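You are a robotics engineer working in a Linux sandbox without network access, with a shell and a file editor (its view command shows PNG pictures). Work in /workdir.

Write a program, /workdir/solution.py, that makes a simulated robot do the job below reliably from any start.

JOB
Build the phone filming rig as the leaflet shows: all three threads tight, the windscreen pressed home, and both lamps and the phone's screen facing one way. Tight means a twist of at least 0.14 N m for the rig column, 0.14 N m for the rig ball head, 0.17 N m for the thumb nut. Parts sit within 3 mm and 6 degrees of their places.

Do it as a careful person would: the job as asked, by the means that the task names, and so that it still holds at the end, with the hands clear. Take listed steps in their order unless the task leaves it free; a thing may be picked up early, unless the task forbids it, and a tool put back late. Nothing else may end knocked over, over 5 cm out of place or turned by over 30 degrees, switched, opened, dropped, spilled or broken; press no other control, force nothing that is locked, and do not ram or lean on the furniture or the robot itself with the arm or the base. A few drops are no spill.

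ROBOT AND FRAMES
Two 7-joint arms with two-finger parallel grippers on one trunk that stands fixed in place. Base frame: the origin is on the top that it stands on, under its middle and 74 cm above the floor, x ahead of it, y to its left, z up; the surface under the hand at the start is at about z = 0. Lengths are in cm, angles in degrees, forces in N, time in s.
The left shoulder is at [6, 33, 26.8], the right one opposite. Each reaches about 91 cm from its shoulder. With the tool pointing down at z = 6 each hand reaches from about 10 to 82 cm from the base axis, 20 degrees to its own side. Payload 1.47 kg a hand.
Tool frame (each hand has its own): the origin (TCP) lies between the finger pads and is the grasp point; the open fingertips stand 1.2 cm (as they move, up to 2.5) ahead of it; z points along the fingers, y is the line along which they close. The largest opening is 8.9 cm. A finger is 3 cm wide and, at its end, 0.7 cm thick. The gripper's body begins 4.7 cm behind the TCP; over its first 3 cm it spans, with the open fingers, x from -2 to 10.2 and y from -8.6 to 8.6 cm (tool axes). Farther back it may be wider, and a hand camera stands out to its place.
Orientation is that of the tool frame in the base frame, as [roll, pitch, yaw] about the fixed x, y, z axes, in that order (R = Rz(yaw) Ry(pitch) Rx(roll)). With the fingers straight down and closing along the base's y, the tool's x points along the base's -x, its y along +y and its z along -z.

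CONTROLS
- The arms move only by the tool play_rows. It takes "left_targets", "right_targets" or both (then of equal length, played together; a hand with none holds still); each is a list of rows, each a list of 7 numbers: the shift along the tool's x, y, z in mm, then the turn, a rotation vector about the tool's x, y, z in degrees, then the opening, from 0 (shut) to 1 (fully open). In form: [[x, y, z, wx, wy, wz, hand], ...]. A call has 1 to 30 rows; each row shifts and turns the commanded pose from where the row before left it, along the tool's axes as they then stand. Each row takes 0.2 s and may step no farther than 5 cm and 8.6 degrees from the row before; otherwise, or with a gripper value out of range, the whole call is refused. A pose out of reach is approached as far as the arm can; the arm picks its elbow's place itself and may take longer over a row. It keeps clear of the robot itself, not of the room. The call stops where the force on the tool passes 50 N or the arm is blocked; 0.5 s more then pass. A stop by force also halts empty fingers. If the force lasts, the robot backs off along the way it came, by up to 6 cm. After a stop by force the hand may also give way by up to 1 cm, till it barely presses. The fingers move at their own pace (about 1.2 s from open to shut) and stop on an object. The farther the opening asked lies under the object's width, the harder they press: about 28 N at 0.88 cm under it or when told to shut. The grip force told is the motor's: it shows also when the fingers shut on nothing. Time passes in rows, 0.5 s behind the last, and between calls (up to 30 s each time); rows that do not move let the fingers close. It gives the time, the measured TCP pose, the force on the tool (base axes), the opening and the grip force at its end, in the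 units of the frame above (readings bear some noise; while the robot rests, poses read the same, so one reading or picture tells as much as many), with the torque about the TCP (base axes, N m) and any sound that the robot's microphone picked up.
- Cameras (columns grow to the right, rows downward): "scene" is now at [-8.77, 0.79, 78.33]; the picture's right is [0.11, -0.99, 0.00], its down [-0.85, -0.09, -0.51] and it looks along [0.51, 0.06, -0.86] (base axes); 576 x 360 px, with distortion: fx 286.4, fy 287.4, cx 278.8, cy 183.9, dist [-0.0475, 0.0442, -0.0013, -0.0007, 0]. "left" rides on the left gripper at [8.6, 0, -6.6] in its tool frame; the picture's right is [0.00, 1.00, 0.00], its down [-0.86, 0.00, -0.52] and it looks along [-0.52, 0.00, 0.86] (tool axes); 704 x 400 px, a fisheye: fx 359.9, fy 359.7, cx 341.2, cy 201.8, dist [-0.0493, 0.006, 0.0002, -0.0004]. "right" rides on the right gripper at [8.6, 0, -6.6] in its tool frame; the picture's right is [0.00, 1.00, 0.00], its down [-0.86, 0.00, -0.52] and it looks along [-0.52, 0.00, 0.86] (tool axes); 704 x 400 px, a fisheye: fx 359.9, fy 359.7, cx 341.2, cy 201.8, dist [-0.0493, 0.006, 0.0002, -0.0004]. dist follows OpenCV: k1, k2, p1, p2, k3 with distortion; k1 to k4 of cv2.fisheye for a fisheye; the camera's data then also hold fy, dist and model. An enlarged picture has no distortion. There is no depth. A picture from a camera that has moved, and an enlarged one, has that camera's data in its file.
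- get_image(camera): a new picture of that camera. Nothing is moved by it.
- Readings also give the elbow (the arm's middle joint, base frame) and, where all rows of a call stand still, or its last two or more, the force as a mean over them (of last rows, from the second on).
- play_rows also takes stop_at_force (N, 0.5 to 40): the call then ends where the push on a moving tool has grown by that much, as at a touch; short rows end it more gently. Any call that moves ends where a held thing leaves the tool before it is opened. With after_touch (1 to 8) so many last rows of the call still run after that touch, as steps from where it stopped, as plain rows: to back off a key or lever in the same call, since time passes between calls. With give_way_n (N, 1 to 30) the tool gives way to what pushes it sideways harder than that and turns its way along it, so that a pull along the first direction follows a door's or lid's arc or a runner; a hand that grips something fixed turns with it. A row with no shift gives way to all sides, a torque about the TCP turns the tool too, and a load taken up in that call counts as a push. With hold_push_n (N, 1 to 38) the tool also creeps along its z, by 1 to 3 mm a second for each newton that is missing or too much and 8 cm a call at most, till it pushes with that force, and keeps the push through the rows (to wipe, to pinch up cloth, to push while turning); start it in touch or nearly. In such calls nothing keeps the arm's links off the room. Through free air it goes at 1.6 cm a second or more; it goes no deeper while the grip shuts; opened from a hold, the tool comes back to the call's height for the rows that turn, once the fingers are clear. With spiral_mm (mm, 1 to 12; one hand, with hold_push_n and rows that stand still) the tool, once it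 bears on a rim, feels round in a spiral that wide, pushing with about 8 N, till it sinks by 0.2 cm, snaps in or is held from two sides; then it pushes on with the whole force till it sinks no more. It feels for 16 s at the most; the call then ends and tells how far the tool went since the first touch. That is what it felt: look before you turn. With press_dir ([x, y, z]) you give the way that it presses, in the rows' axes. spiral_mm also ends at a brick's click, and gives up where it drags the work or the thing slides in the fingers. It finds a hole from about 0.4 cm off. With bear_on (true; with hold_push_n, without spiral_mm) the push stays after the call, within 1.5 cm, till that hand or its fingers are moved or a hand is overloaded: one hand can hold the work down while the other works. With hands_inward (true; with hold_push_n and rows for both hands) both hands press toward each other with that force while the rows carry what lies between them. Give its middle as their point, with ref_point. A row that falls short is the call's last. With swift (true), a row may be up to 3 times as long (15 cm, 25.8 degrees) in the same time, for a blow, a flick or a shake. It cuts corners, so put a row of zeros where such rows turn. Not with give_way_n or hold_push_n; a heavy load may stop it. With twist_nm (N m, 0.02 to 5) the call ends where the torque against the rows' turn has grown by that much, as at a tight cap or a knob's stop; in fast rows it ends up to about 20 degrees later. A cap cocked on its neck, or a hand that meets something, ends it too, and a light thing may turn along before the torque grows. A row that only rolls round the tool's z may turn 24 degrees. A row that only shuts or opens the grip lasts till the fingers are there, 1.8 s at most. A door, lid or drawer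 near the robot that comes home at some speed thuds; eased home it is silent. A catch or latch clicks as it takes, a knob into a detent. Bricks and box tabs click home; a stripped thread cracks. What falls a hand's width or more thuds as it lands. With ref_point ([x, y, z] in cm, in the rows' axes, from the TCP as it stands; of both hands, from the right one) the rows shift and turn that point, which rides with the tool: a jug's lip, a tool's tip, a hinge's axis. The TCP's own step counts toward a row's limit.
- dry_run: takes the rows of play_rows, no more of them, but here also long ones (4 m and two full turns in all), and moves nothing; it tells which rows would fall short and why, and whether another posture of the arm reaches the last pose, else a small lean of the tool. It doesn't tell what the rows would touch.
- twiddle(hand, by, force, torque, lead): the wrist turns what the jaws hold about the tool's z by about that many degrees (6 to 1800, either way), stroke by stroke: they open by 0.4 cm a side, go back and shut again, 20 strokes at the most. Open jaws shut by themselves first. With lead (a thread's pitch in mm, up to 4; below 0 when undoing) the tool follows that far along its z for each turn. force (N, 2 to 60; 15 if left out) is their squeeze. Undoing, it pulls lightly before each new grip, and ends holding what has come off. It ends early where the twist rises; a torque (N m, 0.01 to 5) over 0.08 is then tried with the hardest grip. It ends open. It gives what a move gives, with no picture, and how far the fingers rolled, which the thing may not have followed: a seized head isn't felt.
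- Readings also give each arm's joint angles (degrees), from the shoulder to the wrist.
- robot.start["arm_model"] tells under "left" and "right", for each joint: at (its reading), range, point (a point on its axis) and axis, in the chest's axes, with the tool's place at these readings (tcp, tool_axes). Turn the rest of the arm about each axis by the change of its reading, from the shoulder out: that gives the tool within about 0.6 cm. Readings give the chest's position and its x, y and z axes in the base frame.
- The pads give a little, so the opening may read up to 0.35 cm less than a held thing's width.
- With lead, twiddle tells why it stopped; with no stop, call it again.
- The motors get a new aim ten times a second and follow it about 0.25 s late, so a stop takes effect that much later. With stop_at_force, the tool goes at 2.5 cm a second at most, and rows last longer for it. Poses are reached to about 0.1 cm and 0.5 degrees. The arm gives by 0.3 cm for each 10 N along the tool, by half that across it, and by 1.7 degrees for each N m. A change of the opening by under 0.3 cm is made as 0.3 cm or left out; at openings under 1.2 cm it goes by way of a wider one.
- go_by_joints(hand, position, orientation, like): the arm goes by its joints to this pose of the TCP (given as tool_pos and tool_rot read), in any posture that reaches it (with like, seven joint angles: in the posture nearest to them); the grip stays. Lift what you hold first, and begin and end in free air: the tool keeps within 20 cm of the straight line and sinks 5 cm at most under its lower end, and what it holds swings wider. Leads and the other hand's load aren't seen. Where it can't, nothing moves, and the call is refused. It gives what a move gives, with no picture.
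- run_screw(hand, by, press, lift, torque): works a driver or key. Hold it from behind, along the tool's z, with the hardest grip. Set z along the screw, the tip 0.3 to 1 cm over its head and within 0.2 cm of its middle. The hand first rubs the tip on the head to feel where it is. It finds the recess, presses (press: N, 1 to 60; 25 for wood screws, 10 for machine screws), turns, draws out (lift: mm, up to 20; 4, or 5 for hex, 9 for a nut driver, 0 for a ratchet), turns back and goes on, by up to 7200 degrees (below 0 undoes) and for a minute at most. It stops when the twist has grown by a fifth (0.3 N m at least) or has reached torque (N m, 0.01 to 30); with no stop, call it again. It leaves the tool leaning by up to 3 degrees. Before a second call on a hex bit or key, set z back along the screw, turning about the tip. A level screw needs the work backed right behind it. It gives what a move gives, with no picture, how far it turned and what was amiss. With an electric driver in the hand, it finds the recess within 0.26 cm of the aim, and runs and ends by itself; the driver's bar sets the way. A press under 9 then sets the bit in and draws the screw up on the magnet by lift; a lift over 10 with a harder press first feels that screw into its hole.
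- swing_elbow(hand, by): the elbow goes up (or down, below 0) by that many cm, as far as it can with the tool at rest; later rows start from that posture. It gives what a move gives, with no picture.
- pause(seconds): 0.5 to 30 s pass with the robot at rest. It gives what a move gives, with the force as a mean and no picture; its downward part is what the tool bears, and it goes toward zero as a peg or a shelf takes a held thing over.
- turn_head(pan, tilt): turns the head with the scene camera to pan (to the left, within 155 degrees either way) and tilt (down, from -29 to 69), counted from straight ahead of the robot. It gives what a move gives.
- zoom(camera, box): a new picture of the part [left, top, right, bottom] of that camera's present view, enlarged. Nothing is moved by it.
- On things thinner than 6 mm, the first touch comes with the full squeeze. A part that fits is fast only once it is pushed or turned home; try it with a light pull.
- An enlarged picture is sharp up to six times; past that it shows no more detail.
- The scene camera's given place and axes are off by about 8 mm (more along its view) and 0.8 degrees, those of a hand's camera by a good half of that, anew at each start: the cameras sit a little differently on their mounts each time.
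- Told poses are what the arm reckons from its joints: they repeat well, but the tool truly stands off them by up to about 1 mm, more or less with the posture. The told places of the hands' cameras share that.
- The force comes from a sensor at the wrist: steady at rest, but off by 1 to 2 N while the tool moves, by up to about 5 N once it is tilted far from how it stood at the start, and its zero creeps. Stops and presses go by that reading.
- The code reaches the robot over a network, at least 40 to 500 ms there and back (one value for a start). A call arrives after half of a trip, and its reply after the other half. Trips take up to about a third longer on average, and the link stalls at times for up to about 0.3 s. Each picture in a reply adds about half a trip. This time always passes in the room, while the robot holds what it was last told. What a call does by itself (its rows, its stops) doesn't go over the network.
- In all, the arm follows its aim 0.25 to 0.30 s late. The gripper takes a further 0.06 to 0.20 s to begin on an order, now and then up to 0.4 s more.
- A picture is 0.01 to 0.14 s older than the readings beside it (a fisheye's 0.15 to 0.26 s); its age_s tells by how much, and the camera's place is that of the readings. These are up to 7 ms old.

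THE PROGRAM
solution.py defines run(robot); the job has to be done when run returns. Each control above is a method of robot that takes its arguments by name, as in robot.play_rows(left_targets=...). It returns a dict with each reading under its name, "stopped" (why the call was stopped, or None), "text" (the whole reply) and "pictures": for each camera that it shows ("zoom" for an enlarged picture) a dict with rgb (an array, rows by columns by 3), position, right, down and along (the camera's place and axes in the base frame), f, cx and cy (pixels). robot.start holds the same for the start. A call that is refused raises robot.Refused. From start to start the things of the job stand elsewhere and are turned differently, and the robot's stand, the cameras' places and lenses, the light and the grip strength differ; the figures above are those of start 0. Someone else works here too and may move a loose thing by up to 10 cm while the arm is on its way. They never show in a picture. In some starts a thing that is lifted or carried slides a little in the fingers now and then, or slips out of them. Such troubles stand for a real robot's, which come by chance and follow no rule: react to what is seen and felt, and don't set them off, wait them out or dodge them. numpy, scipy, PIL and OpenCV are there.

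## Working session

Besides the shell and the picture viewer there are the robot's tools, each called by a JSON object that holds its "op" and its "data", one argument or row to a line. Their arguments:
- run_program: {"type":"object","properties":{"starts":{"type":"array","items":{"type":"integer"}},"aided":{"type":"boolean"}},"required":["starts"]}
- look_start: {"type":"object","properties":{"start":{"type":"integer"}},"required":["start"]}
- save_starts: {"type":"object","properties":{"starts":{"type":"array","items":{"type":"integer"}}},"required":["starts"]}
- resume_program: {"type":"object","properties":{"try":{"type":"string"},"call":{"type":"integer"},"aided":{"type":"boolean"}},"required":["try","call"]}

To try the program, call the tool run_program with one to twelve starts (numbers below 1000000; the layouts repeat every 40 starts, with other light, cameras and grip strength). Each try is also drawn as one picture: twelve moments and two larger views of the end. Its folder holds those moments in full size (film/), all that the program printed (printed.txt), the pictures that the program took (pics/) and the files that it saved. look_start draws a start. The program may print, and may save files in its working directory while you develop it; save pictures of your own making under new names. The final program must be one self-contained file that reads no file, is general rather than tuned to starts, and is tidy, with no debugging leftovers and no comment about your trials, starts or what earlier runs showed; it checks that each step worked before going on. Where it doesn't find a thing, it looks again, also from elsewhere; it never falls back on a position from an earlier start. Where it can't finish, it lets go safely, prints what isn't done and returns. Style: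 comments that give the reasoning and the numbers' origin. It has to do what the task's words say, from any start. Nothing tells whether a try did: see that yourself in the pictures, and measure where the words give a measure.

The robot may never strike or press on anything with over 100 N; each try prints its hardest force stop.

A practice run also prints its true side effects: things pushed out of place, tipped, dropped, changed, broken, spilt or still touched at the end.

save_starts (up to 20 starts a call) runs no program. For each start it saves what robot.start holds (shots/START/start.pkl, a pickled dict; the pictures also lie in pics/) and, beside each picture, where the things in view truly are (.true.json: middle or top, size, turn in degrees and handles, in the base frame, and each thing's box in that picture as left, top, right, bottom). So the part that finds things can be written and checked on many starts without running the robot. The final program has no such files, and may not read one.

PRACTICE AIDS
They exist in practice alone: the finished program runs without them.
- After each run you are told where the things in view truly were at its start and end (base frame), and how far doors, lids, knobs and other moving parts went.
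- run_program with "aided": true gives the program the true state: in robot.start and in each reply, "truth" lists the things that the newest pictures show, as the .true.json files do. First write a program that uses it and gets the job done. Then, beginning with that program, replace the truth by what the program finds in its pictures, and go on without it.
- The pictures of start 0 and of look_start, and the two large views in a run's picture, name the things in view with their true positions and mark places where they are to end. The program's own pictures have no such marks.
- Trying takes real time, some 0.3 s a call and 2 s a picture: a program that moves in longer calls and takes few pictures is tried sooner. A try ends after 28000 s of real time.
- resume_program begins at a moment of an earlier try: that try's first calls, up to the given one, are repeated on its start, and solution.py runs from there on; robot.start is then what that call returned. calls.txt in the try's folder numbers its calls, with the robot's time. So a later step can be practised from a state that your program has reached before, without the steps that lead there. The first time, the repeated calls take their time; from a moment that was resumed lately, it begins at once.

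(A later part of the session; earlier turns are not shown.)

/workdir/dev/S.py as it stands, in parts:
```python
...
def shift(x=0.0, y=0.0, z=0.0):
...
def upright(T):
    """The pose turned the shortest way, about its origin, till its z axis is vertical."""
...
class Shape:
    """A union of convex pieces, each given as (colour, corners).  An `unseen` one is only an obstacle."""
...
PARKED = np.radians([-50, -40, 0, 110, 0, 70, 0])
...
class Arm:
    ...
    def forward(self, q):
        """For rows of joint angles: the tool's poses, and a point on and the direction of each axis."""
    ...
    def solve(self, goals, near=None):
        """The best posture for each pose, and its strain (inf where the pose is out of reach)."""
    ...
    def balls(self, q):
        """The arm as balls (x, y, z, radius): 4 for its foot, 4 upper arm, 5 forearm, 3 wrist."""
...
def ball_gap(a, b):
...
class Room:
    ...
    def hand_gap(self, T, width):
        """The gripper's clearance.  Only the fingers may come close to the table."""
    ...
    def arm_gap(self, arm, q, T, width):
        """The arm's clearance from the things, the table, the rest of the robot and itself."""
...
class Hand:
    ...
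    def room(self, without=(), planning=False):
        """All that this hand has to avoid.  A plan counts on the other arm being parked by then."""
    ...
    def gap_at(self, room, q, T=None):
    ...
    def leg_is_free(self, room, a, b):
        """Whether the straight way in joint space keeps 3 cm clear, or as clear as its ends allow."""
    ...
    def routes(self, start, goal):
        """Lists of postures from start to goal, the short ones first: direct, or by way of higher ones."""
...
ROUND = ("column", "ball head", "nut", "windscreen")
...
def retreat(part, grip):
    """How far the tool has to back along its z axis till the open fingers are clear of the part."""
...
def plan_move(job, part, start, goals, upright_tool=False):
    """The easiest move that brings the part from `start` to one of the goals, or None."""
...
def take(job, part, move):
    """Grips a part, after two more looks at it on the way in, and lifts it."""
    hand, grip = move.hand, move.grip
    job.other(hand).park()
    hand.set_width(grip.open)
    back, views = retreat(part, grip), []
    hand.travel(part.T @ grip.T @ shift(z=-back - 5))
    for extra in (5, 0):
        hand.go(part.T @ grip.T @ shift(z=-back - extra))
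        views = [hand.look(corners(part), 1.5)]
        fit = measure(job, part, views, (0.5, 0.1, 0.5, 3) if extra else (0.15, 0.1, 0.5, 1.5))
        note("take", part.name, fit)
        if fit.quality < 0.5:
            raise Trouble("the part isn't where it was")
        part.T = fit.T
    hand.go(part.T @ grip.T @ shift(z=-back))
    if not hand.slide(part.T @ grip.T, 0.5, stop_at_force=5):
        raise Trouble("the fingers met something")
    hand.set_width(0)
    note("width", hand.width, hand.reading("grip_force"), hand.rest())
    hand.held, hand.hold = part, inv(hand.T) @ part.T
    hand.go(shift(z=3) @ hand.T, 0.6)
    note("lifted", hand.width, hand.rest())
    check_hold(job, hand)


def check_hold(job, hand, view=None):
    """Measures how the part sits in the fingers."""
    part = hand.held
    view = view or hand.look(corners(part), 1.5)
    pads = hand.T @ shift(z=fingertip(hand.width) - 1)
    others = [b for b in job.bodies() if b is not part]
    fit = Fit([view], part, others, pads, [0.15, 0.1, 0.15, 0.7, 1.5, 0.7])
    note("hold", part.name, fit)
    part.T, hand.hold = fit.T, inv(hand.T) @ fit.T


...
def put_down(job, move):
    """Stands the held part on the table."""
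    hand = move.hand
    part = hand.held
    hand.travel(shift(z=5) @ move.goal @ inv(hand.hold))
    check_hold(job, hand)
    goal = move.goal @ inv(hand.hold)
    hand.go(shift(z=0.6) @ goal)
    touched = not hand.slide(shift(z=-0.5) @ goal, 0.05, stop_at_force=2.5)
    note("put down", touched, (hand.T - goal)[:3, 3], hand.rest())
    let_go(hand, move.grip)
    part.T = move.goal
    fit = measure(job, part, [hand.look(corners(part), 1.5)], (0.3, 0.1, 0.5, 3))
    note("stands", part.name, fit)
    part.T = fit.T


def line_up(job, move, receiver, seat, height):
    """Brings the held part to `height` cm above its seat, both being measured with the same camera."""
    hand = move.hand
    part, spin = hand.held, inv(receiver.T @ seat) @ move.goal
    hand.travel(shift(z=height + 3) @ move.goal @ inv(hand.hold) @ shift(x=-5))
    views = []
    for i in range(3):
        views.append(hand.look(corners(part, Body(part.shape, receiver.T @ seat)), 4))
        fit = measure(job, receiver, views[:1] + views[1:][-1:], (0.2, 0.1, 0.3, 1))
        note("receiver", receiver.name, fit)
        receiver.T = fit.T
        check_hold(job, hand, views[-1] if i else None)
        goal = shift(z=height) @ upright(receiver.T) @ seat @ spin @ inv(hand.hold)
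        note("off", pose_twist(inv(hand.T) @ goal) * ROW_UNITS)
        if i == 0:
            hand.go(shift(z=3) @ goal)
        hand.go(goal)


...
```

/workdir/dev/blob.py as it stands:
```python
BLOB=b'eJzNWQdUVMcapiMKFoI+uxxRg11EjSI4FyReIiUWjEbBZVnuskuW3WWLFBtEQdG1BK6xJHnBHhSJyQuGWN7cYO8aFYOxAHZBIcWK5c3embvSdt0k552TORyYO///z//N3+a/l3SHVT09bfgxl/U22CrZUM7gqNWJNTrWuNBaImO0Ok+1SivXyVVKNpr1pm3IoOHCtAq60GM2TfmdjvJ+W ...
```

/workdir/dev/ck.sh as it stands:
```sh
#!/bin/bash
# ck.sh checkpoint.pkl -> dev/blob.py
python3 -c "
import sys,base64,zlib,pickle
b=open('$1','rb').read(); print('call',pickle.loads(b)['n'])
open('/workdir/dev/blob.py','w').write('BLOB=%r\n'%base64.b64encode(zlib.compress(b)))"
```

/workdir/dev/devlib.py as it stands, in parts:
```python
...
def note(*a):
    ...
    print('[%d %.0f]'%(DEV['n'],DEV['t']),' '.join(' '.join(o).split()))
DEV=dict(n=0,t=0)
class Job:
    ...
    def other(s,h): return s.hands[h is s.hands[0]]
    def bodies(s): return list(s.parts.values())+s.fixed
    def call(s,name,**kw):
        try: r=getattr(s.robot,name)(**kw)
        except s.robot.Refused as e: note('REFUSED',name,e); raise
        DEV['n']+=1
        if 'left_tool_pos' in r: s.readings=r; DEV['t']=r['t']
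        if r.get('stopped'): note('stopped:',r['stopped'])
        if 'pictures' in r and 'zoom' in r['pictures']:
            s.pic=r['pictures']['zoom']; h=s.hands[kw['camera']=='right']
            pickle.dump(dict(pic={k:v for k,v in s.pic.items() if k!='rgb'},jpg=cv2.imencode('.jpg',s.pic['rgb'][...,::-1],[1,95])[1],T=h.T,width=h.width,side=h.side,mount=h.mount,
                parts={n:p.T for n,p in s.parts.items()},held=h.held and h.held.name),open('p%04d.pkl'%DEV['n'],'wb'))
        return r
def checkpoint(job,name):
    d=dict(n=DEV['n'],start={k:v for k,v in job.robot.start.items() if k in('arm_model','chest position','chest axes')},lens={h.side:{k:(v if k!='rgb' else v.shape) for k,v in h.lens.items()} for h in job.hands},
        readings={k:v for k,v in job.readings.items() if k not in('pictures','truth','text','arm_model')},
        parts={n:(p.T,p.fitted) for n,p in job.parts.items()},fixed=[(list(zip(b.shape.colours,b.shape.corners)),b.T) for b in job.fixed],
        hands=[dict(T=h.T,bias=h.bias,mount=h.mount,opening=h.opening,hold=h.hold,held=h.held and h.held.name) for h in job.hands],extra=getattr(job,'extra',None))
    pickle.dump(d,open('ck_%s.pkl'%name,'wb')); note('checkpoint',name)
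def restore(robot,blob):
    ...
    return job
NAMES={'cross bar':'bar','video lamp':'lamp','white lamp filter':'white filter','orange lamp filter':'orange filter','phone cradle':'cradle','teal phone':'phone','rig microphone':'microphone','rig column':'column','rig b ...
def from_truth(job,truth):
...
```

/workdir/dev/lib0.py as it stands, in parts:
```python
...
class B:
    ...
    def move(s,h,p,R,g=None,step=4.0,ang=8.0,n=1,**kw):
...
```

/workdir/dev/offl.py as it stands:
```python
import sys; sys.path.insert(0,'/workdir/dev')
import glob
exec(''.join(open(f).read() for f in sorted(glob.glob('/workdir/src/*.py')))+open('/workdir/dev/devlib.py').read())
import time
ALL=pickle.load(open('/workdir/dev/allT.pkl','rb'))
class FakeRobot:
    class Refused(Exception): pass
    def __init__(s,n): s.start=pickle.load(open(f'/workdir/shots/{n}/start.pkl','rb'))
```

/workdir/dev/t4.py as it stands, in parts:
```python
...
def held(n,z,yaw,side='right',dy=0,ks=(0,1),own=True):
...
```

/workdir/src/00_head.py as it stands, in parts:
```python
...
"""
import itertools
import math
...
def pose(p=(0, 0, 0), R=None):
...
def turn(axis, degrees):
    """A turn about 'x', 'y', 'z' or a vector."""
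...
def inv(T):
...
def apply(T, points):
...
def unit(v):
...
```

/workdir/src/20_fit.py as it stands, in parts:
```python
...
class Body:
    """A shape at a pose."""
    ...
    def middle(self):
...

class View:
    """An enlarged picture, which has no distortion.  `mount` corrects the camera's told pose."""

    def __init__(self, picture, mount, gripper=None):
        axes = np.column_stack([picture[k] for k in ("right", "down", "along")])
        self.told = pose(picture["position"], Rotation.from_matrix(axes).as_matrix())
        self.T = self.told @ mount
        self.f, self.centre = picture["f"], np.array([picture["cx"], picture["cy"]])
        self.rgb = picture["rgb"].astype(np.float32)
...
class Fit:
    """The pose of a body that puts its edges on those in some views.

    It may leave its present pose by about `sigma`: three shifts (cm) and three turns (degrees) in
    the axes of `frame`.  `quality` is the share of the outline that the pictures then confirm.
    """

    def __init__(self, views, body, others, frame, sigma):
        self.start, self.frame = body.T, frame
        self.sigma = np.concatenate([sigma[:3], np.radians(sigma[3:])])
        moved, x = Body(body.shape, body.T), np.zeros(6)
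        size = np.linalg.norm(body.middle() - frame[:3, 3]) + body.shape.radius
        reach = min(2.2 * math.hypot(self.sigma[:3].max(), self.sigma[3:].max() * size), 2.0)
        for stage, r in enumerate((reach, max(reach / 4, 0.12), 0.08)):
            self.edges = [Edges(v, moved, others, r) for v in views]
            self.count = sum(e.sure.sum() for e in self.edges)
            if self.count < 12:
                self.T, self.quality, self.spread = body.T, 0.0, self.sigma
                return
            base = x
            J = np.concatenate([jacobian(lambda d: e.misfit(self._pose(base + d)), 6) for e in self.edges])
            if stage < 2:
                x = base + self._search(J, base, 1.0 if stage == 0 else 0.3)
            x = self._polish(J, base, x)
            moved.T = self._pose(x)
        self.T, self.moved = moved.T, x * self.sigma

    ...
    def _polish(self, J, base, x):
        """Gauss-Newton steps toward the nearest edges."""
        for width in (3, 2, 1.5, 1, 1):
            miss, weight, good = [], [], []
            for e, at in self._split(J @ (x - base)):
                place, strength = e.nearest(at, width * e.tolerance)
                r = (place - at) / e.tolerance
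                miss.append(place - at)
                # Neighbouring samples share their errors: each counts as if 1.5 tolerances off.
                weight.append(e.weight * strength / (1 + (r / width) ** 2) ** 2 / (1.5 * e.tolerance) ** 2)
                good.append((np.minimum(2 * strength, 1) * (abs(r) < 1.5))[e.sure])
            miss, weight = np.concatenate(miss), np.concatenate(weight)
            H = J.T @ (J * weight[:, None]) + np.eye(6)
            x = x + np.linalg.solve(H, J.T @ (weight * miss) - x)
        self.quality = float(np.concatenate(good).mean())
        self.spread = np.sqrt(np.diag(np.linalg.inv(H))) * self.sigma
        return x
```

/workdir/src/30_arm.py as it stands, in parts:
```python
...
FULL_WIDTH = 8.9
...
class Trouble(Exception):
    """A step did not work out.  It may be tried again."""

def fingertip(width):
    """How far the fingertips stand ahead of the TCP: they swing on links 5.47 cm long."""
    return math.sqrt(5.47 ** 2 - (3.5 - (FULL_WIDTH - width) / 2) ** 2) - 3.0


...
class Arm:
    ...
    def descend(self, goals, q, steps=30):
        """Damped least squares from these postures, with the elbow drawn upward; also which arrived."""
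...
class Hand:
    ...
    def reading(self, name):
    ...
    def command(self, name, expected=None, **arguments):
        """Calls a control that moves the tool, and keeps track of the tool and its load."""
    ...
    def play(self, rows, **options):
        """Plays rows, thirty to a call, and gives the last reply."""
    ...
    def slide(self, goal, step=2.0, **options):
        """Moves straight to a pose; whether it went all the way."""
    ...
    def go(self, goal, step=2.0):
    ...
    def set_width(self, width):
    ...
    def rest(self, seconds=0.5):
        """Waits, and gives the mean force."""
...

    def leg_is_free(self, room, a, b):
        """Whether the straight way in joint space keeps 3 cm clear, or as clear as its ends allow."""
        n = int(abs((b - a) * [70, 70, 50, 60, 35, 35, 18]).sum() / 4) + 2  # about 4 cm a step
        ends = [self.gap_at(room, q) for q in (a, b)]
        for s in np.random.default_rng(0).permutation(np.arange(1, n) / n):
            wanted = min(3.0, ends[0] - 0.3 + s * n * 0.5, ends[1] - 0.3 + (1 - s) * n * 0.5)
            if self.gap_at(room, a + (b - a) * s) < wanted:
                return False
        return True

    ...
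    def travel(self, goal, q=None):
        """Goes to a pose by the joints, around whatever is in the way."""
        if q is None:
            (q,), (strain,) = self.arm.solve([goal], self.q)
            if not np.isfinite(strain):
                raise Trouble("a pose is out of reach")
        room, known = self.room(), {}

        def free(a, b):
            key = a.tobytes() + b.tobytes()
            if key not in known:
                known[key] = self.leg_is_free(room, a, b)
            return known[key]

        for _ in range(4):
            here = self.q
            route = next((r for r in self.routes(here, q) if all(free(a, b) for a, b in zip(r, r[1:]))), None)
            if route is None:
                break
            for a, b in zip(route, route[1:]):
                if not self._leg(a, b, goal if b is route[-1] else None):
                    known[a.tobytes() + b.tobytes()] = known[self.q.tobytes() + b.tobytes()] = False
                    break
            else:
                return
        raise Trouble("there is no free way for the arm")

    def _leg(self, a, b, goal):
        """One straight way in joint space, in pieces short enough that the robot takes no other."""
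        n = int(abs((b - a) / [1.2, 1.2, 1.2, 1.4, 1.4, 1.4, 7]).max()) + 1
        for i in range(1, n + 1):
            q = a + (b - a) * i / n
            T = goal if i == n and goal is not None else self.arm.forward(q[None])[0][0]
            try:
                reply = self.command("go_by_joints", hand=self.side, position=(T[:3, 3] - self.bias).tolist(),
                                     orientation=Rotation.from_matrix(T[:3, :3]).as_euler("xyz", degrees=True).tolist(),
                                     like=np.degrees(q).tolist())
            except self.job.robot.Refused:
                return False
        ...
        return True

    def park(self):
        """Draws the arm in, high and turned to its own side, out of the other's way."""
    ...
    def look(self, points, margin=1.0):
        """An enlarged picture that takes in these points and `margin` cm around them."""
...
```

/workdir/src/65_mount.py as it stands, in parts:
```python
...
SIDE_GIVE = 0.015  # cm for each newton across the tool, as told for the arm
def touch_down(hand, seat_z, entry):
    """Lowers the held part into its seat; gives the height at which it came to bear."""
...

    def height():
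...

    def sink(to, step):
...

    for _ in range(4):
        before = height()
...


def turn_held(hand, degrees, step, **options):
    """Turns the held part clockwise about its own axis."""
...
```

```bash
cd /workdir && find runs/015_start0 -name 'p0[4-9]*.pkl' -delete -o -name 'p[1-9]*.pkl' -delete; rm -rf runs/015_start0/pics; python3 - <<'E'
p='/workdir/dev/devlib.py'; s=open(p).read()
s=s.replace("        DEV['n']+=1\n","        DEV['n']+=1\n        if DEV['n']>DEV['limit']: raise SystemExit('dev call limit')\n").replace("DEV=dict(n=0,t=0)","DEV=dict(n=0,t=0,limit=1500)")
open(p,'w').write(s)
E
cat >> dev/offl.py <<'E'
def load_ck(f): return restore(FakeRobot(0),base64.b64encode(zlib.compress(open(f,'rb').read())))
E
cat > dev/t7.py <<'E'
from offl import *
job=load_ck('runs/015_start0/ck_bar.pkl'); P=job.parts; p=P['nut']; h=job.hands[1]
m=plan_move(job,p,p.T,[upright(P['bar'].T)@shift(z=1.2)@s for s in p.spins],True)
goal=p.T@m.grip.T@shift(z=-retreat(p,m.grip)-5); (q,),(st,)=h.arm.solve([goal],h.q); room=h.room(planning=True); print(np.degrees(h.q).round(),np.degrees(q).round(),st,h.gap_at(room,h.q),h.gap_at(room,q))
for r in h.routes(h.q,q)[-6:]:
    print([[round(h.gap_at(room,a+(b-a)*s),1) for s in np.linspace(0,1,7)] for a,b in zip(r,r[1:])].__repr__().replace('np.float64',''))
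E
python3 dev/t7.py
```

```text
[-50. -40.  -0. 110.  -0.  70.  86.] [ 65.  48.  -0.  66.   0.  66. -86.] 0.3748353930170155 5.0 2.5170965827137968
[[5.0, 5.0, 5.0, 5.0, 5.0, 5.0, 5.0], [5.0, 5.0, 5.0, 5.0, 5.0, 5.0, 5.0], [5.0, 5.0, 5.0, (4.8), (4.0), (3.3), (2.5)]]
[[5.0, 5.0, 5.0, 5.0, 5.0, (2.2), (-11.6)], [(-11.6), (-6.5), (-8.5), (-5.8), (-4.7), (0.7), (2.5)]]
[[5.0, 5.0, 5.0, 5.0, 5.0, 5.0, 5.0], [5.0, 5.0, 5.0, 5.0, (-0.7), (-5.4), (-16.7)], [(-16.7), (-11.9), (-7.4), (-7.6), (-4.6), (-0.6), (2.5)]]
[[5.0, 5.0, 5.0, 5.0, 5.0, 5.0, 5.0], [5.0, 5.0, 5.0, 5.0, 5.0, (1.3), (-11.6)], [(-11.6), (-6.5), (-8.5), (-5.8), (-4.7), (0.7), (2.5)]]
[[5.0, 5.0, 5.0, 5.0, 5.0, 5.0, 5.0], [5.0, (3.0), (-5.9), (-10.3), (-10.9), (-8.3), (-11.6)], [(-11.6), (-6.5), (-8.5), (-5.8), (-4.7), (0.7), (2.5)]]
[[5.0, 5.0, 5.0, 5.0, 5.0, 5.0, 5.0], [5.0, 5.0, 5.0, 5.0, 5.0, 5.0, 5.0], [5.0, (3.0), (-5.9), (-10.3), (-10.9), (-8.3), (-11.6)], [(-11.6), (-6.5), (-8.5), (-5.8), (-4.7), (0.7), (2.5)]]
```

```bash
cd /workdir && sed -n '336,342p' runs/015_start0/calls.txt; sed -n '144,150p' runs/015_start0/calls.txt; cat >> dev/t7.py <<'E'
job.readings['left_joint angles']=np.degrees(PARKED); room=h.room()
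for r in h.routes(h.q,q)[:12]: print([h.leg_is_free(room,a,b) for a,b in zip(r,r[1:])],[np.degrees(x).round().tolist() for x in r[1:-1]])
E
python3 dev/t7.py | tail -12
```

```text
336 649.2 s zoom
337 652.4 s go_by_joints
338 654.2 s go_by_joints
339 655.3 s play_rows
340 658.6 s play_rows
341 658.8 s get_image
342 660.3 s play_rows
144 224.0 s play_rows
145 225.1 s pause
146 225.3 s zoom
147 226.9 s play_rows
148 228.3 s go_by_joints
149 232.4 s go_by_joints
150 233.3 s play_rows
[False] []
[True, False] [[-50.0, -40.0, 0.0, 97.0, 0.0, 49.0, 86.0]]
[True, False] [[65.0, 48.0, -0.0, 45.0, 0.0, 87.0, -86.0]]
[True, False] [[65.0, 49.0, 0.0, 29.0, -0.0, 104.0, -86.0]]
[False, False] [[66.0, 111.0, 26.0, 29.0, 21.0, 173.0, -37.0]]
[True, True, False] [[-50.0, -40.0, 0.0, 97.0, 0.0, 49.0, 86.0], [65.0, 48.0, -0.0, 45.0, 0.0, 87.0, -86.0]]
[True, True, False] [[-50.0, -40.0, 0.0, 97.0, 0.0, 49.0, 86.0], [65.0, 49.0, 0.0, 29.0, -0.0, 104.0, -86.0]]
[False, False] [[74.0, 113.0, 60.0, 29.0, 79.0, 173.0, 57.0]]
[True, False, False] [[-50.0, -40.0, 0.0, 97.0, 0.0, 49.0, 86.0], [66.0, 111.0, 26.0, 29.0, 21.0, 173.0, -37.0]]
[True, False, False] [[-50.0, -40.0, 0.0, 97.0, 0.0, 49.0, 86.0], [74.0, 113.0, 60.0, 29.0, 79.0, 173.0, 57.0]]
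[True, False, False] [[65.0, -40.0, 0.0, 97.0, 0.0, 49.0, -86.0], [74.0, 113.0, 60.0, 29.0, 79.0, 173.0, 57.0]]
[True, True, False, False] [[-50.0, -40.0, 0.0, 97.0, 0.0, 49.0, 86.0], [65.0, -40.0, 0.0, 97.0, 0.0, 49.0, -86.0], [74.0, 113.0, 60.0, 29.0, 79.0, 173.0, 57.0]]
```

```bash
cd /workdir && cat >> dev/t7.py <<'E'
r=h.routes(h.q,q)[2]; a,b=r[1],r[2]
for s in np.linspace(0,1,6):
    x=a+(b-a)*s; T=h.arm.forward(x[None])[0][0]; B=h.arm.balls(x)
    print(round(room.hand_gap(T,8.9),1),round(room.arm_gap(h.arm,x,T,8.9),1),round(ball_gap(B[4:],room.balls),1),T[:3,3].round(1))
print(room.balls[-18:].round(0).tolist())
t=time.time(); [h.gap_at(room,q) for i in range(100)]; print(time.time()-t)
E
python3 dev/t7.py | tail -8
```

```text
5.0 9.2 9.2 [34.  28.3 24. ]
5.0 9.2 9.2 [34.2 28.7 21.3]
3.8 9.2 9.2 [34.2 28.8 18.6]
3.7 9.2 9.2 [34.2 28.8 15.9]
2.8 9.2 9.2 [34.2 28.7 13.2]
2.5 9.1 9.1 [34.  28.3 10.5]
[[6.0, 33.0, 0.0, 6.0], [6.0, 33.0, 8.0, 6.0], [6.0, 33.0, 16.0, 6.0], [6.0, 33.0, 26.0, 8.0], [4.0, 30.0, 33.0, 8.0], [1.0, 27.0, 40.0, 8.0], [-1.0, 24.0, 46.0, 8.0], [-4.0, 22.0, 53.0, 8.0], [-5.0, 20.0, 60.0, 7.0], [-0.0, 26.0, 63.0, 6.0], [5.0, 32.0, 66.0, 6.0], [10.0, 38.0, 69.0, 6.0], [15.0, 44.0, 72.0, 6.0], [22.0, 52.0, 72.0, 4.0], [19.0, 49.0, 77.0, 5.0], [19.0, 48.0, 72.0, 5.0], [29.0, 60.0, 59.0, 7.0], [26.0, 56.0, 65.0, 11.0]]
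0.1321883201599121
```

```bash
cd /workdir && python3 - <<'E'
p='/workdir/src/30_arm.py'; s=open(p).read()
a=s.index('    def leg_is_free'); b=s.index('    def _leg(')
s=s[:a]+'''    def leg_is_free(self, room, a, b, margin):
        """Whether the straight way in joint space keeps a margin, or as much of it as its ends allow."""
        n = int(abs((b - a) * [70, 70, 50, 60, 35, 35, 18]).sum() / min(margin + 1, 4)) + 2  # cm for a radian
        ends = [self.gap_at(room, q) if np.array_equal(q, end) else margin for q, end in zip((a, b), room.ends)]
        for s in np.random.default_rng(0).permutation(np.arange(1, n + 1) / n):
            wanted = min(margin, ends[0] - 0.3 + s * n * 0.3, ends[1] - 0.3 + (1 - s) * n * 0.3)
            if self.gap_at(room, a + (b - a) * s) < wanted:
                return False
        return True

    def routes(self, start, goal):
        """Lists of postures from start to goal, the short ones first: direct, or by way of higher ones."""
        def ways_out(q):
            T = self.arm.forward(q[None])[0][0]
            aside = [shift(z=z - T[2, 3]) @ T for z in (24, 31, 38, 46) if z > T[2, 3] + 3] + [T @ shift(z=-8)]
            found, arrived = self.arm.descend(np.array(aside), np.tile(q, (len(aside), 1)))
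            tucked = np.array([q[0], -0.7, 0, 1.7, 0, 0.85, q[6]])  # tool down, close in and about 50 cm up
            return [[q], [q, tucked]] + [[q, via] + more for via in found[arrived] for more in ([], [tucked])]

        found = [out + back[::-1] for out, back in itertools.product(ways_out(start), ways_out(goal))]
        return sorted(found, key=lambda r: sum(0.8 + abs(b - a).max() for a, b in zip(r, r[1:])))

    def travel(self, goal, q=None):
        """Goes to a pose by the joints, around whatever is in the way."""
        if q is None:
            (q,), (strain,) = self.arm.solve([goal], self.q)
            if not np.isfinite(strain):
                raise Trouble("a pose is out of reach")
        room, refused = self.room(), set()
        if self.gap_at(room, q) < 0.3:
            raise Trouble("a pose is too close to something")

        @functools.cache
        def free(a, b, margin):
            return self.leg_is_free(room, np.array(a), np.array(b), margin)

        for _ in range(4):
            room.ends = self.q, q
            routes = [list(itertools.pairwise(map(tuple, r))) for r in self.routes(self.q, q)]
            route = next((r for margin in (3.0, 1.5, 0.7) for r in routes
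                          if all(leg not in refused and free(*leg, margin) for leg in r)), None)
            if route is None:
                break
            for leg in route:
                if not self._leg(*np.array(leg), goal if leg is route[-1] else None):
                    refused.update([leg, (tuple(self.q), leg[1])])
                    break
            else:
                return
        raise Trouble("there is no free way for the arm")

    def go_to_first(self, poses):
        """Travels to the first of these poses that can be reached with room to spare; whether there was one."""
        room = self.room()
        for T, q, strain in zip(poses, *self.arm.solve(poses, self.q)):
            if strain < 4 and self.gap_at(room, q) > 1.5:
                try:
                    self.travel(T, q)
                    return True
                except NoWay:
                    pass
        return False

'''+s[b:]
s=s.replace('raise Trouble("there is no free way','raise NoWay("there is no free way').replace('raise Trouble("a pose is','raise NoWay("a pose is')
s=s.replace('''def fingertip(width):''','''class NoWay(Trouble):
    """The arm can't get to a pose."""


def fingertip(width):''')
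open(p,'w').write(s)
p='/workdir/src/00_head.py'; s=open(p).read(); s=s.replace('import itertools','import functools\nimport itertools'); open(p,'w').write(s)
p='/workdir/src/20_fit.py'; s=open(p).read()
s=s.replace('''class View:''','''def joined(bodies):
    """Several bodies as one, at the first one's pose."""
    T = bodies[0].T
    return Body(Shape(*[(colour, apply(inv(T) @ b.T, c)) for b in bodies
                        for colour, c in zip(b.shape.colours, b.shape.corners)]), T)


class View:''')
s=s.replace('''        self.quality = float(np.concatenate(good).mean())
''','''        self.quality = float(np.concatenate(good).mean())
        self.newest = float(good[-1].mean()) if len(good[-1]) >= 12 else self.quality
''').replace('''self.T, self.quality, self.spread = body.T, 0.0, self.sigma''','''self.T, self.quality, self.newest, self.spread = body.T, 0.0, 0.0, self.sigma''')
s=s.replace("that the pictures then confirm.","that the pictures then confirm, and\n    `newest` that share for the last picture alone.")
open(p,'w').write(s)
E
cat > src/60_handle.py <<'E'


# ---------------------------------------------------------------- taking, carrying and letting go

def corners(*bodies):
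    return np.concatenate([apply(b.T, b.shape.all_corners) for b in bodies])


def measure(job, bodies, views, sigma):
    """Fits things that rest together.  `sigma`: along the table, upward, in lean and in yaw."""
    along, up, tilt, yaw = sigma
    body = joined(bodies) if len(bodies) > 1 else bodies[0]
    others = [b for b in job.bodies() if b not in bodies]
    return Fit(views, body, others, pose(body.middle()), [along, along, up, tilt, tilt, yaw])


def take(job, part, move):
    """Grips a part and lifts it.  One picture can't tell depth well, so it is first seen from two sides."""
    hand, grip = move.hand, move.grip
    job.other(hand).park()
    hand.set_width(grip.open)
    back, views = retreat(part, grip), []
    roll = -1 if move.q[0][6] > 0 else 1  # toward the middle of the wrist's range
    above = [part.T @ grip.T @ shift(z=-back - extra) @ turn("z", a)
             for a in (110 * roll, -110 * roll, 70 * roll, -70 * roll, 0) for extra in (4, 9)]
    if hand.go_to_first(above):
        views.append(hand.look(corners(part), 2))
        fit = measure(job, [part], views, (0.6, 0.1, 0.5, 4))
        note("see", part.name, fit)
        if fit.quality < 0.55:
            raise Trouble("the part isn't where it was")
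        part.T = fit.T
    hand.travel(part.T @ grip.T @ shift(z=-back))
    views.append(hand.look(corners(part), 1.5))
    fit = measure(job, [part], views, (0.2, 0.15, 0.5, 1.5))
    note("take", part.name, fit, fit.newest)
    if fit.newest < 0.55:
        raise Trouble("the part isn't where it was")
    part.T = fit.T
    hand.go(part.T @ grip.T @ shift(z=-back))
    if not hand.slide(part.T @ grip.T, 0.5, stop_at_force=5):
        raise Trouble("the fingers met something")
    hand.set_width(grip.width - 0.6 if part.kind == "windscreen" else 0)
    note("width", hand.width, hand.reading("grip_force"), hand.rest())
    hand.held, hand.hold, hand.depth_error = part, inv(hand.T) @ part.T, None
    check_hold(job, hand)
    hand.go(shift(z=3) @ hand.T, 0.6)
    note("lifted", hand.width, hand.rest())


def check_hold(job, hand):
    """Measures how the part sits in the fingers.

    The first picture is taken while the part's place is still known from two sides.  What that
    picture gets wrong in depth is taken out of the later ones.
    """
    part = hand.held
    view = hand.look(corners(part), 1.5)
    sight = unit(part.middle() - view.eye)
    pads = hand.T @ shift(z=fingertip(hand.width) - 1)
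    others = [b for b in job.bodies() if b is not part]
    fit = Fit([view], part, others, pads, [0.2, 0.15, 0.25, 0.7, 1.5, 1.0])
    if hand.depth_error is None:
        hand.depth_error = (apply(fit.T, part.shape.middle) - part.middle()) @ sight
    note("hold", part.name, fit, hand.depth_error)
    part.T = shift(*(-hand.depth_error * sight)) @ fit.T
    hand.hold = inv(hand.T) @ part.T


def let_go(hand, grip):
    part = hand.held
    hand.set_width(grip.open)
    hand.held = None
    hand.go(hand.T @ shift(z=-retreat(part, grip) - 1), 1.0)


def put_down(job, move):
    """Stands the held part on the table."""
    hand = move.hand
    part = hand.held
    hand.travel(shift(z=5) @ move.goal @ inv(hand.hold))
    check_hold(job, hand)
    goal = move.goal @ inv(hand.hold)
    hand.go(shift(z=0.6) @ goal)
    touched = not hand.slide(shift(z=-0.5) @ goal, 0.05, stop_at_force=2.5)
    note("put down", touched, (hand.T - goal)[:3, 3], hand.rest())
    let_go(hand, move.grip)
    part.T = move.goal
    fit = measure(job, [part], [hand.look(corners(part), 1.5)], (0.3, 0.1, 0.5, 3))
    note("stands", part.name, fit)
    part.T = fit.T


def line_up(job, move, receivers, seat, height):
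    """Brings the held part to `height` cm above its seat, both being measured with the same camera.

    The seat is given in the last receiver's frame; gives it in the base frame.
    """
    hand = move.hand
    spin = inv(upright(receivers[-1].T) @ seat) @ move.goal
    views = []
    for side in (1, -1):  # the held part hides what is right under it
        tool = shift(z=height) @ move.goal @ inv(hand.hold)
        if hand.go_to_first([tool @ shift(-4, side * y, -z) for y in (7, 4) for z in (2, 5, 8, 11)]):
            views.append(hand.look(corners(*receivers), 1.5))
    fit = measure(job, receivers, views, (0.25, 0.15, 0.3 if len(receivers) == 1 else 0.05, 1.5))
    note("receiver", receivers[-1].name, fit)
    change = fit.T @ inv(receivers[0].T)
    for body in receivers:
        body.T = change @ body.T
    goal = receivers[-1].T @ seat @ spin
    hand.travel(shift(z=height + 1) @ goal @ inv(hand.hold))
    check_hold(job, hand)
    hand.go(shift(z=height) @ goal @ inv(hand.hold))
    return goal
E
python3 - <<'E'
p='/workdir/src/65_mount.py'; s=open(p).read()
a=s.index('    for _ in range(4):'); b=s.index('def turn_held')
s=s[:a]+'''    for _ in range(5):
        # The arm stops a quarter of a second late, so it creeps wherever a touch is likely.
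        if sink(entry + 0.3, 0.2) and sink(entry - 0.5, 0.04) and sink(0.4, 0.12) and sink(-0.4, 0.04):
            break
        note("stop", height(), hand.force - free)
        if height() < 0.25:
            break
        hand.go(shift(z=-0.12) @ hand.T)
        push = hand.rest() - free
        note("bears", height(), push, hand.reading("wrist_torque"))
        if np.hypot(*push[:2]) > 0.7:
            hand.go(shift(*(push[:2] * SIDE_GIVE + unit(push[:2]) * 0.02), 0.05) @ hand.T)
        elif push[2] > 2:
            break
    return height()


'''+s[b:]
open(p,'w').write(s)
p='/workdir/dev/devlib.py'; s=open(p).read()
s=s.replace("held=h.held and h.held.name) for h in job.hands]","depth_error=getattr(h,'depth_error',0),held=h.held and h.held.name) for h in job.hands]")
open(p,'w').write(s)
E
cat > dev/e4.py <<'E'
def tq(h): h.rest(); return h.reading('wrist_torque')[2]
def goto_mount(job,name,recs,seat,entry,spins=None):
    P=job.parts; p=P[name]; R=[P[r] for r in recs]; r=R[-1]
    for attempt in range(2):
        m=plan_move(job,p,p.T,[upright(r.T)@seat@s for s in (spins or p.spins)],True)
        note('PLAN',name,m.hand.side,m.cost,m.grip.width,np.degrees(m.q[0]).round(),np.degrees(m.q[1]).round())
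        try: take(job,p,m); break
        except Trouble as e:
            if attempt: raise
            note('TROUBLE',e); m.hand.go(shift(z=15)@m.hand.T); tr=job.call('get_image',camera=m.hand.side)['truth']
            t=min([t for t in tr if NAMES.get(t['name'])==name.rstrip(' 12')],key=lambda t:np.linalg.norm(t['centre']-p.middle())); note(t)
            p.T=shift(*t['centre'][:2])@turn('z',t['yaw'])@shift(-.45 if name=='ball head' else 0,.15 if 'lamp' in name else 0)
    g=line_up(job,m,R,seat,entry+.8); return m,p,g,m.hand
def after(job,m,p,g,h):
    let_go(h,m.grip); p.T=g; f=measure(job,[p],[h.look(corners(p),2)],(.2,.2,1,2)); note('SITS',p.name,f); p.fitted=True
    if p.kind not in ROUND and f.quality>.6: p.T=f.T
def screw(job,name,recs,seat,entry,torque,lead):
    m,p,g,h=goto_mount(job,name,recs,seat,entry); z=g[2,3]; H=lambda:(h.T@h.hold)[2,3]-z
    turn_held(h,-170-np.degrees(h.q[6])*(1 if h.side=='right' else -1),20); note('q7',np.degrees(h.q[6]))
    F=h.rest(); h.go(shift(z=-.5)@h.T); h.slide(shift(z=-.7)@h.T,.04,stop_at_force=3); note('touch',H(),h.rest()-F)
    for i in range(4): turn_held(h,80,7,hold_push_n=4); note('turn',H(),h.force-F,h.reading('wrist_torque'),np.degrees(h.q[6]))
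    for i in range(4): h.go(shift(z=.07)@h.T); note('pull',H(),h.rest()-F)
    h.go(shift(z=-.14)@h.T); h.set_width(m.grip.width+1); h.held=None
    c=g[:2,3]; h.go(shift(*(c-h.T[:2,3]))@h.T); note('recentred',h.rest())
    for i in range(3):
        h.set_width(0); note('centre',h.rest(),h.reading('wrist_torque')); h.set_width(m.grip.width+1); h.go(h.T@turn('z',-90))
    for i in range(2):
        rr=h.command('twiddle',hand=h.side,by=1800,force=15,lead=lead,torque=torque); note(rr['text'].split('\n')[-3:],h.T[:3,3]); h.opening=h.width/FULL_WIDTH
        if rr['stopped']: break
    h.go(h.T@turn('z',-60)); t0=tq(h); h.set_width(0); o=[]
    for i in range(6): h.play([[0,0,0,0,0,.7]]); o.append(round(tq(h)-t0,2))
    note('twist',o,h.force)
    h.held=p; p.T=g; h.hold=inv(h.T)@p.T; after(job,m,p,g,h)
def put(job,name,recs,seat,entry,spins=None):
    m,p,g,h=goto_mount(job,name,recs,seat,entry,spins); job.extra=g; checkpoint(job,'over_'+name.replace(' ',''))
    note('DOWN',name,touch_down(h,g[2,3],entry)); after(job,m,p,g,h)
STAND=['base','column','ball head']
E
cat > dev/e5.py <<'E'
def run(robot):
    job=restore(robot,BLOB); P=job.parts; DEV['limit']=DEV['n']+450
    P['column'].T=P['base'].T@shift(z=2); P['ball head'].T=P['base'].T@shift(z=8)
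    put(job,'bar',STAND,shift(z=6.15)@turn('z',-90),1.75); checkpoint(job,'bar')
    screw(job,'nut',STAND,shift(z=7.35),.55,.24,1.25); checkpoint(job,'nut')
    B=P['bar']
    if B.T[1,0]>0: B.T=B.T@turn('z',180)
    for n,x in(('lamp 1',14.5),('lamp 2',-14.5),('microphone',6.4),('cradle',-6.4)):
        put(job,n,['bar'],shift(x,0,1.2),1.2)
    checkpoint(job,'feet')
E
dev/ck.sh runs/015_start0/ck_head.pkl; dev/build.sh dev/devlib.py dev/blob.py dev/e4.py dev/e5.py
```

```text
call 294
```

{"op": "resume_program", "data": {
  "try": "015_start0",
  "call": 294,
  "aided": true
}}

```text
start 0: the program ran to its end; ended at 1138 s after 286 calls; force stops 0; side effects: none; picture: runs/016_start0/film.png
truly, at the start (base frame, cm): cross bar middle [36.6, 45.3, 1.2], turned 174.0 degrees; video lamp middle [40.8, -16.7, 3.4], turned -48.0 degrees; white lamp filter middle [37.0, -29.0, 4.8], turned -90.0 degrees; video lamp middle [50.4, -5.0, 3.4], turned 101.0 degrees; orange lamp filter middle [41.0, -29.0, 4.8], turned -90.0 degrees; phone cradle middle [31.1, -31.3, 3.5], turned 33.0 degrees; teal phone middle [45.5, -29.0, 8.0], turned -90.0 degrees; rig microphone middle [23.9, -14.5, 3.8], turned 164.0 degrees; rig column middle [50.0, 14.0, 1.2], turned -153.0 degrees; rig ball head middle [46.7, 35.0, 1.9], turned 157.0 degrees; thumb nut middle [34.0, 28.3, 1.1], turned -29.0 degrees; foam windscreen middle [26.0, 2.8, 1.7], turned 155.0 degrees; leaflet middle [68.6, -2.3, 13.3], turned -90.0 degrees; weighted rig base middle [37.5, 5.5, 1.4], turned -90.0 degrees
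truly, at the end (base frame, cm): cross bar middle [37.5, 5.5, 15.3], turned 82.0 degrees; video lamp middle [35.3, -8.9, 18.7], turned -99.0 degrees; white lamp filter middle [37.0, -29.0, 4.8], turned -90.0 degrees; video lamp middle [39.5, 19.8, 18.7], turned -99.0 degrees; orange lamp filter middle [41.0, -29.0, 4.8], turned -90.0 degrees; phone cradle middle [38.4, 11.8, 18.8], turned -98.0 degrees; teal phone middle [45.5, -29.0, 8.0], turned -90.0 degrees; rig microphone middle [36.6, -0.9, 19.1], turned 171.0 degrees; rig column middle [37.5, 5.5, 5.4], turned -105.0 degrees; rig ball head middle [37.9, 5.2, 12.0], turned -36.0 degrees; thumb nut middle [37.5, 5.5, 16.4], turned -156.0 degrees; foam windscreen middle [21.9, -2.0, 2.4], turned 0.0 degrees; weighted rig base middle [37.5, 5.5, 1.4], turned -90.0 degrees; leaflet middle [68.6, -2.3, 13.3], turned -90.0 degrees
02 -0.19 -0.01 0.04] 0.94
[474 975] width 5.80 27.30 [-0.6 -0.1 0.1]
[476 976] hold lamp 2 q0.87 n293 [-0.21 -0. 0.07 -0.49 1.58 -0.2 ] 0.14
[478 980] lifted 5.80 [-1. -0.2 -1.6]
[485 989] receiver bar q0.98 n318 [ 0.08 -0.01 0.07 0.1 0.02 0.1 ]
[489 993] hold lamp 2 q0.90 n294 [-0.09 0. 0.1 -0.09 -0.07 -0.05] 0.14
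[490 994] checkpoint over_lamp2
[495 1006] stopped: stopped in row 14 (right hand): the force on the tool changed by as much as was asked; the commanded pose now lies on the row's line, as far along as the tool got
[495 1006] stop 0.04 [-0.2 1. 1.6]
[495 1006] DOWN lamp 2 0.04
[499 1011] SITS lamp 2 q0.92 n361 [ 0.06 0.03 -0.07 0.03 1.25 -0.27]
[499 1011] PLAN microphone left 0.12 1.90 [ 70. 20. -0. 119. 0. 41. -37.] [ 48. -2. -0. 120. -0. 63. -50.]
[507 1028] see microphone q0.99 n210 [-0.02 0.04 0.04 0.02 0.11 -0.07]
[510 1032] take microphone q0.99 n428 [-0.04 0.02 0.08 -0.19 -0.18 -0.08] 1.00
[514 1039] width 1.88 27.50 [-0.3 0.3 0.4]
[516 1040] hold microphone q1.00 n119 [ 0.06 0.02 -0.06 0.22 0.13 -0.11] -0.08
[518 1043] lifted 1.88 [-0.4 0.3 -0.2]
[526 1053] receiver bar q0.99 n237 [-0.07 -0.01 -0.05 -0.15 0.05 -0.17]
[530 1057] hold microphone q1.00 n60 [ 0.06 0. -0.07 -0.05 -0.09 0.05] -0.08
[531 1058] checkpoint over_microphone
[536 1071] stopped: stopped in row 17 (left hand): the force on the tool changed by as much as was asked; the commanded pose now lies on the row's line, as far along as the tool got
[536 1071] stop -0.06 [0. 0.4 1. ]
[536 1071] DOWN microphone -0.06
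[540 1076] SITS microphone q0.98 n128 [-0. -0.01 -0.05 -0.05 0.28 -0.41]
[540 1076] PLAN cradle left 0.44 0.42 [ 69. 53. -0. 63. 0. 64. 102.] [ 32. -14. 0. 132. 0. 62. -66.]
[545 1083] see cradle q0.98 n219 [-0. 0.03 0.13 -0.11 0.03 -0.4 ]
[549 1091] take cradle q0.98 n374 [-0. 0.01 0.01 0.03 -0.04 0.01] 1.00
[553 1097] width 0.40 25.90 [-0.1 0.5 0.4]
[555 1098] hold cradle q0.99 n74 [-0.01 0.01 0.07 -0. 0.04 0.11] 0.06
[557 1102] lifted 0.40 [-0.3 0.3 -0.2]
[566 1115] receiver bar q0.97 n261 [-0.04 -0.01 0.03 0.07 0.01 0.03]
[570 1119] hold cradle q1.00 n76 [-0.06 -0. 0.11 -0.06 0.03 0.25] 0.06
[571 1120] checkpoint over_cradle
[576 1133] stopped: stopped in row 17 (left hand): the force on the tool changed by as much as was asked; the commanded pose now lies on the row's line, as far along as the tool got
[576 1133] stop -0.03 [ 0. -0.2 1.3]
[576 1133] DOWN cradle -0.03
[580 1137] SITS cradle q0.99 n118 [ 0.03 0.05 -0.05 -0.03 0.18 0.38]
[580 1137] checkpoint feet
```

```bash
cd /workdir; head -88 runs/016_start0/printed.txt | grep -v "stopped: stopped\|checkpoint" | cut -c1-170
```

```text
[294 0] PLAN bar left 1.52 2.80 [-22. -0. -0. 158. -0. 22. -28.] [ 41. -5. -0. 133. -0. 52. -49.]
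[299 608] see bar q0.96 n247 [ 0.03 -0. 0.08 -0.14 -0.09 -0.1 ]
[303 613] take bar q0.91 n406 [-0. 0.04 -0.03 -0.44 0.06 -0.04] 0.88
[307 619] width 2.80 27.80 [-0.4 -0.6 0.9]
[309 620] hold bar q1.00 n116 [-0. 0.01 0.09 0.1 -1.5 0.08] 0.06
[311 623] lifted 2.80 [-0.3 0.1 -1.8]
[318 631] receiver ball head q0.64 n601 [-0.07 -0.02 -0. -0.17 0.04 -0.3 ]
[322 635] hold bar q1.00 n113 [-0.04 0. 0.06 -0.07 0.04 -0. ] 0.06
[328 649] stop -0.03 [0. 0.3 0.3]
[328 649] DOWN bar -0.03
[332 653] SITS bar q0.99 n174 [ 0.09 -0.01 -0.08 0.25 -0.47 -0.17]
[332 653] PLAN nut right 1.15 2.40 [ 65. 54. -0. 69. 0. 57. -86.] [ 51. 8. -0. 115. 0. 57. -39.]
[340 666] see nut q0.68 n99 [ 0.14 0.07 0.01 0.01 -0.01 0.58]
[344 672] take nut q0.76 n213 [ 0.01 0.03 0.04 -0.01 -0.03 0.06] 0.81
[348 678] width 2.44 27.80 [-0.4 -0.3 0. ]
[350 679] hold nut q0.95 n79 [-0.07 0.01 0.02 -0.06 -0.41 0.02] 0.07
[352 682] lifted 2.44 [-0.5 -0.5 -0.7]
[359 692] receiver ball head q0.97 n492 [ 0.11 0.03 -0.01 0.01 0.01 0.04]
[363 697] hold nut q0.95 n81 [-0.04 0.01 0.05 0.01 -0.37 0.01] 0.07
[365 700] q7 -168.70
[369 705] touch 0.59 [-1.3 1.2 0.6]
[370 708] turn 0.57 [-2.6 1.9 3.9] [-0.03, -0.08, -0.01] -90.50
[371 712] turn 0.54 [-3.8 0.6 4.2] [0.01, -0.01, -0.01] -10.00
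[372 715] turn 0.52 [-3.4 1.2 4.7] [-0.04, 0.02, 0.01] 70.60
[373 718] turn 0.49 [-4.2 0.5 5.8] [-0.07, 0.09, 0.01] 149.90
[375 720] pull 0.56 [-3.7 1.3 4. ]
[377 722] pull 0.63 [-3.3 1.9 2.5]
[379 724] pull 0.70 [-3.3 1.9 2.5]
[381 726] pull 0.50 [-2.6 2.5 0.8]
[385 731] recentred [-0.3 -0.1 -0.4]
[387 733] centre [-3. 0.1 0.4] [0.05, -0.02, -0.02]
[391 741] centre [ 0.1 2.4 -0.4] [0.05, -0.09, -0.03]
[395 748] centre [-3.2 -1. 0.5] [0.12, -0.03, -0.02]
[398 819] ['head pan, tilt: [6.3, 59.3]', 'fingers rolled: 1170.0', 'strokes: 7'] [37.57 5.63 18.44]
[399 864] stopped: the twist at the wrist rose to the torque asked for
[399 864] ['fingers rolled: 490.0', 'strokes: 5', 'stopped: the twist at the wrist rose to the torque asked for'] [37.68 5.6 18.32]
[414 882] twist [0.12, 0.13, 0.1, 0.1, 0.1, 0.09] [-0.8 -0.5 -0.2]
[418 887] SITS nut q0.86 n112 [ 0.03 0.03 0.09 -0.5 0.7 -0.09]
[418 887] PLAN lamp 1 left 2.11 2.20 [55. 37. 0. 93. -0. 50. 7.] [ 53. 11. -0. 105. 0. 64. -37.]
[426 902] see lamp 1 q0.97 n238 [-0.03 0. 0.03 -0.03 0.02 -0.3 ]
[430 908] take lamp 1 q0.98 n466 [ 0. 0.01 0.02 0.08 0.04 -0.11] 0.99
[434 914] width 2.20 28.10 [0. 0.5 0. ]
[436 915] hold lamp 1 q1.00 n87 [-0.12 0.02 0.02 -0.12 0.44 0.02] 0.09
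[438 918] lifted 2.20 [-0.2 0.3 -0.9]
[445 926] receiver bar q0.99 n233 [-0.07 -0. 0.1 -0.32 0.1 -7.79]
[449 930] hold lamp 1 q1.00 n76 [-0.05 -0. 0.07 0.01 -0.2 -0.13] 0.09
[455 944] stop 0.02 [0.3 0.1 1.7]
[455 944] DOWN lamp 1 0.02
[459 948] SITS lamp 1 q1.00 n117 [ 0.05 -0.02 -0.11 -0.06 0.3 -0.38]
[459 948] PLAN lamp 2 right 0.36 5.80 [ 32. 23. 0. 116. -0. 41. 21.] [ 57. 32. 0. 74. -0. 73. -114.]
[466 962] see lamp 2 q0.99 n220 [ 0.09 0.09 0.02 0.13 0.07 -0.33]
[470 969] take lamp 2 q0.96 n569 [-0.01 0.01 0.02 -0.19 -0.01 0.04] 0.94
[474 975] width 5.80 27.30 [-0.6 -0.1 0.1]
[476 976] hold lamp 2 q0.87 n293 [-0.21 -0. 0.07 -0.49 1.58 -0.2 ] 0.14
[478 980] lifted 5.80 [-1. -0.2 -1.6]
[485 989] receiver bar q0.98 n318 [ 0.08 -0.01 0.07 0.1 0.02 0.1 ]
[489 993] hold lamp 2 q0.90 n294 [-0.09 0. 0.1 -0.09 -0.07 -0.05] 0.14
[495 1006] stop 0.04 [-0.2 1. 1.6]
[495 1006] DOWN lamp 2 0.04
[499 1011] SITS lamp 2 q0.92 n361 [ 0.06 0.03 -0.07 0.03 1.25 -0.27]
[499 1011] PLAN microphone left 0.12 1.90 [ 70. 20. -0. 119. 0. 41. -37.] [ 48. -2. -0. 120. -0. 63. -50.]
[507 1028] see microphone q0.99 n210 [-0.02 0.04 0.04 0.02 0.11 -0.07]
[510 1032] take microphone q0.99 n428 [-0.04 0.02 0.08 -0.19 -0.18 -0.08] 1.00
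[514 1039] width 1.88 27.50 [-0.3 0.3 0.4]
[516 1040] hold microphone q1.00 n119 [ 0.06 0.02 -0.06 0.22 0.13 -0.11] -0.08
[518 1043] lifted 1.88 [-0.4 0.3 -0.2]
[526 1053] receiver bar q0.99 n237 [-0.07 -0.01 -0.05 -0.15 0.05 -0.17]
[530 1057] hold microphone q1.00 n60 [ 0.06 0. -0.07 -0.05 -0.09 0.05] -0.08
[536 1071] stop -0.06 [0. 0.4 1. ]
[536 1071] DOWN microphone -0.06
[540 1076] SITS microphone q0.98 n128 [-0. -0.01 -0.05 -0.05 0.28 -0.41]
[540 1076] PLAN cradle left 0.44 0.42 [ 69. 53. -0. 63. 0. 64. 102.] [ 32. -14. 0. 132. 0. 62. -66.]
[545 1083] see cradle q0.98 n219 [-0. 0.03 0.13 -0.11 0.03 -0.4 ]
[549 1091] take cradle q0.98 n374 [-0. 0.01 0.01 0.03 -0.04 0.01] 1.00
[553 1097] width 0.40 25.90 [-0.1 0.5 0.4]
[555 1098] hold cradle q0.99 n74 [-0.01 0.01 0.07 -0. 0.04 0.11] 0.06
[557 1102] lifted 0.40 [-0.3 0.3 -0.2]
```

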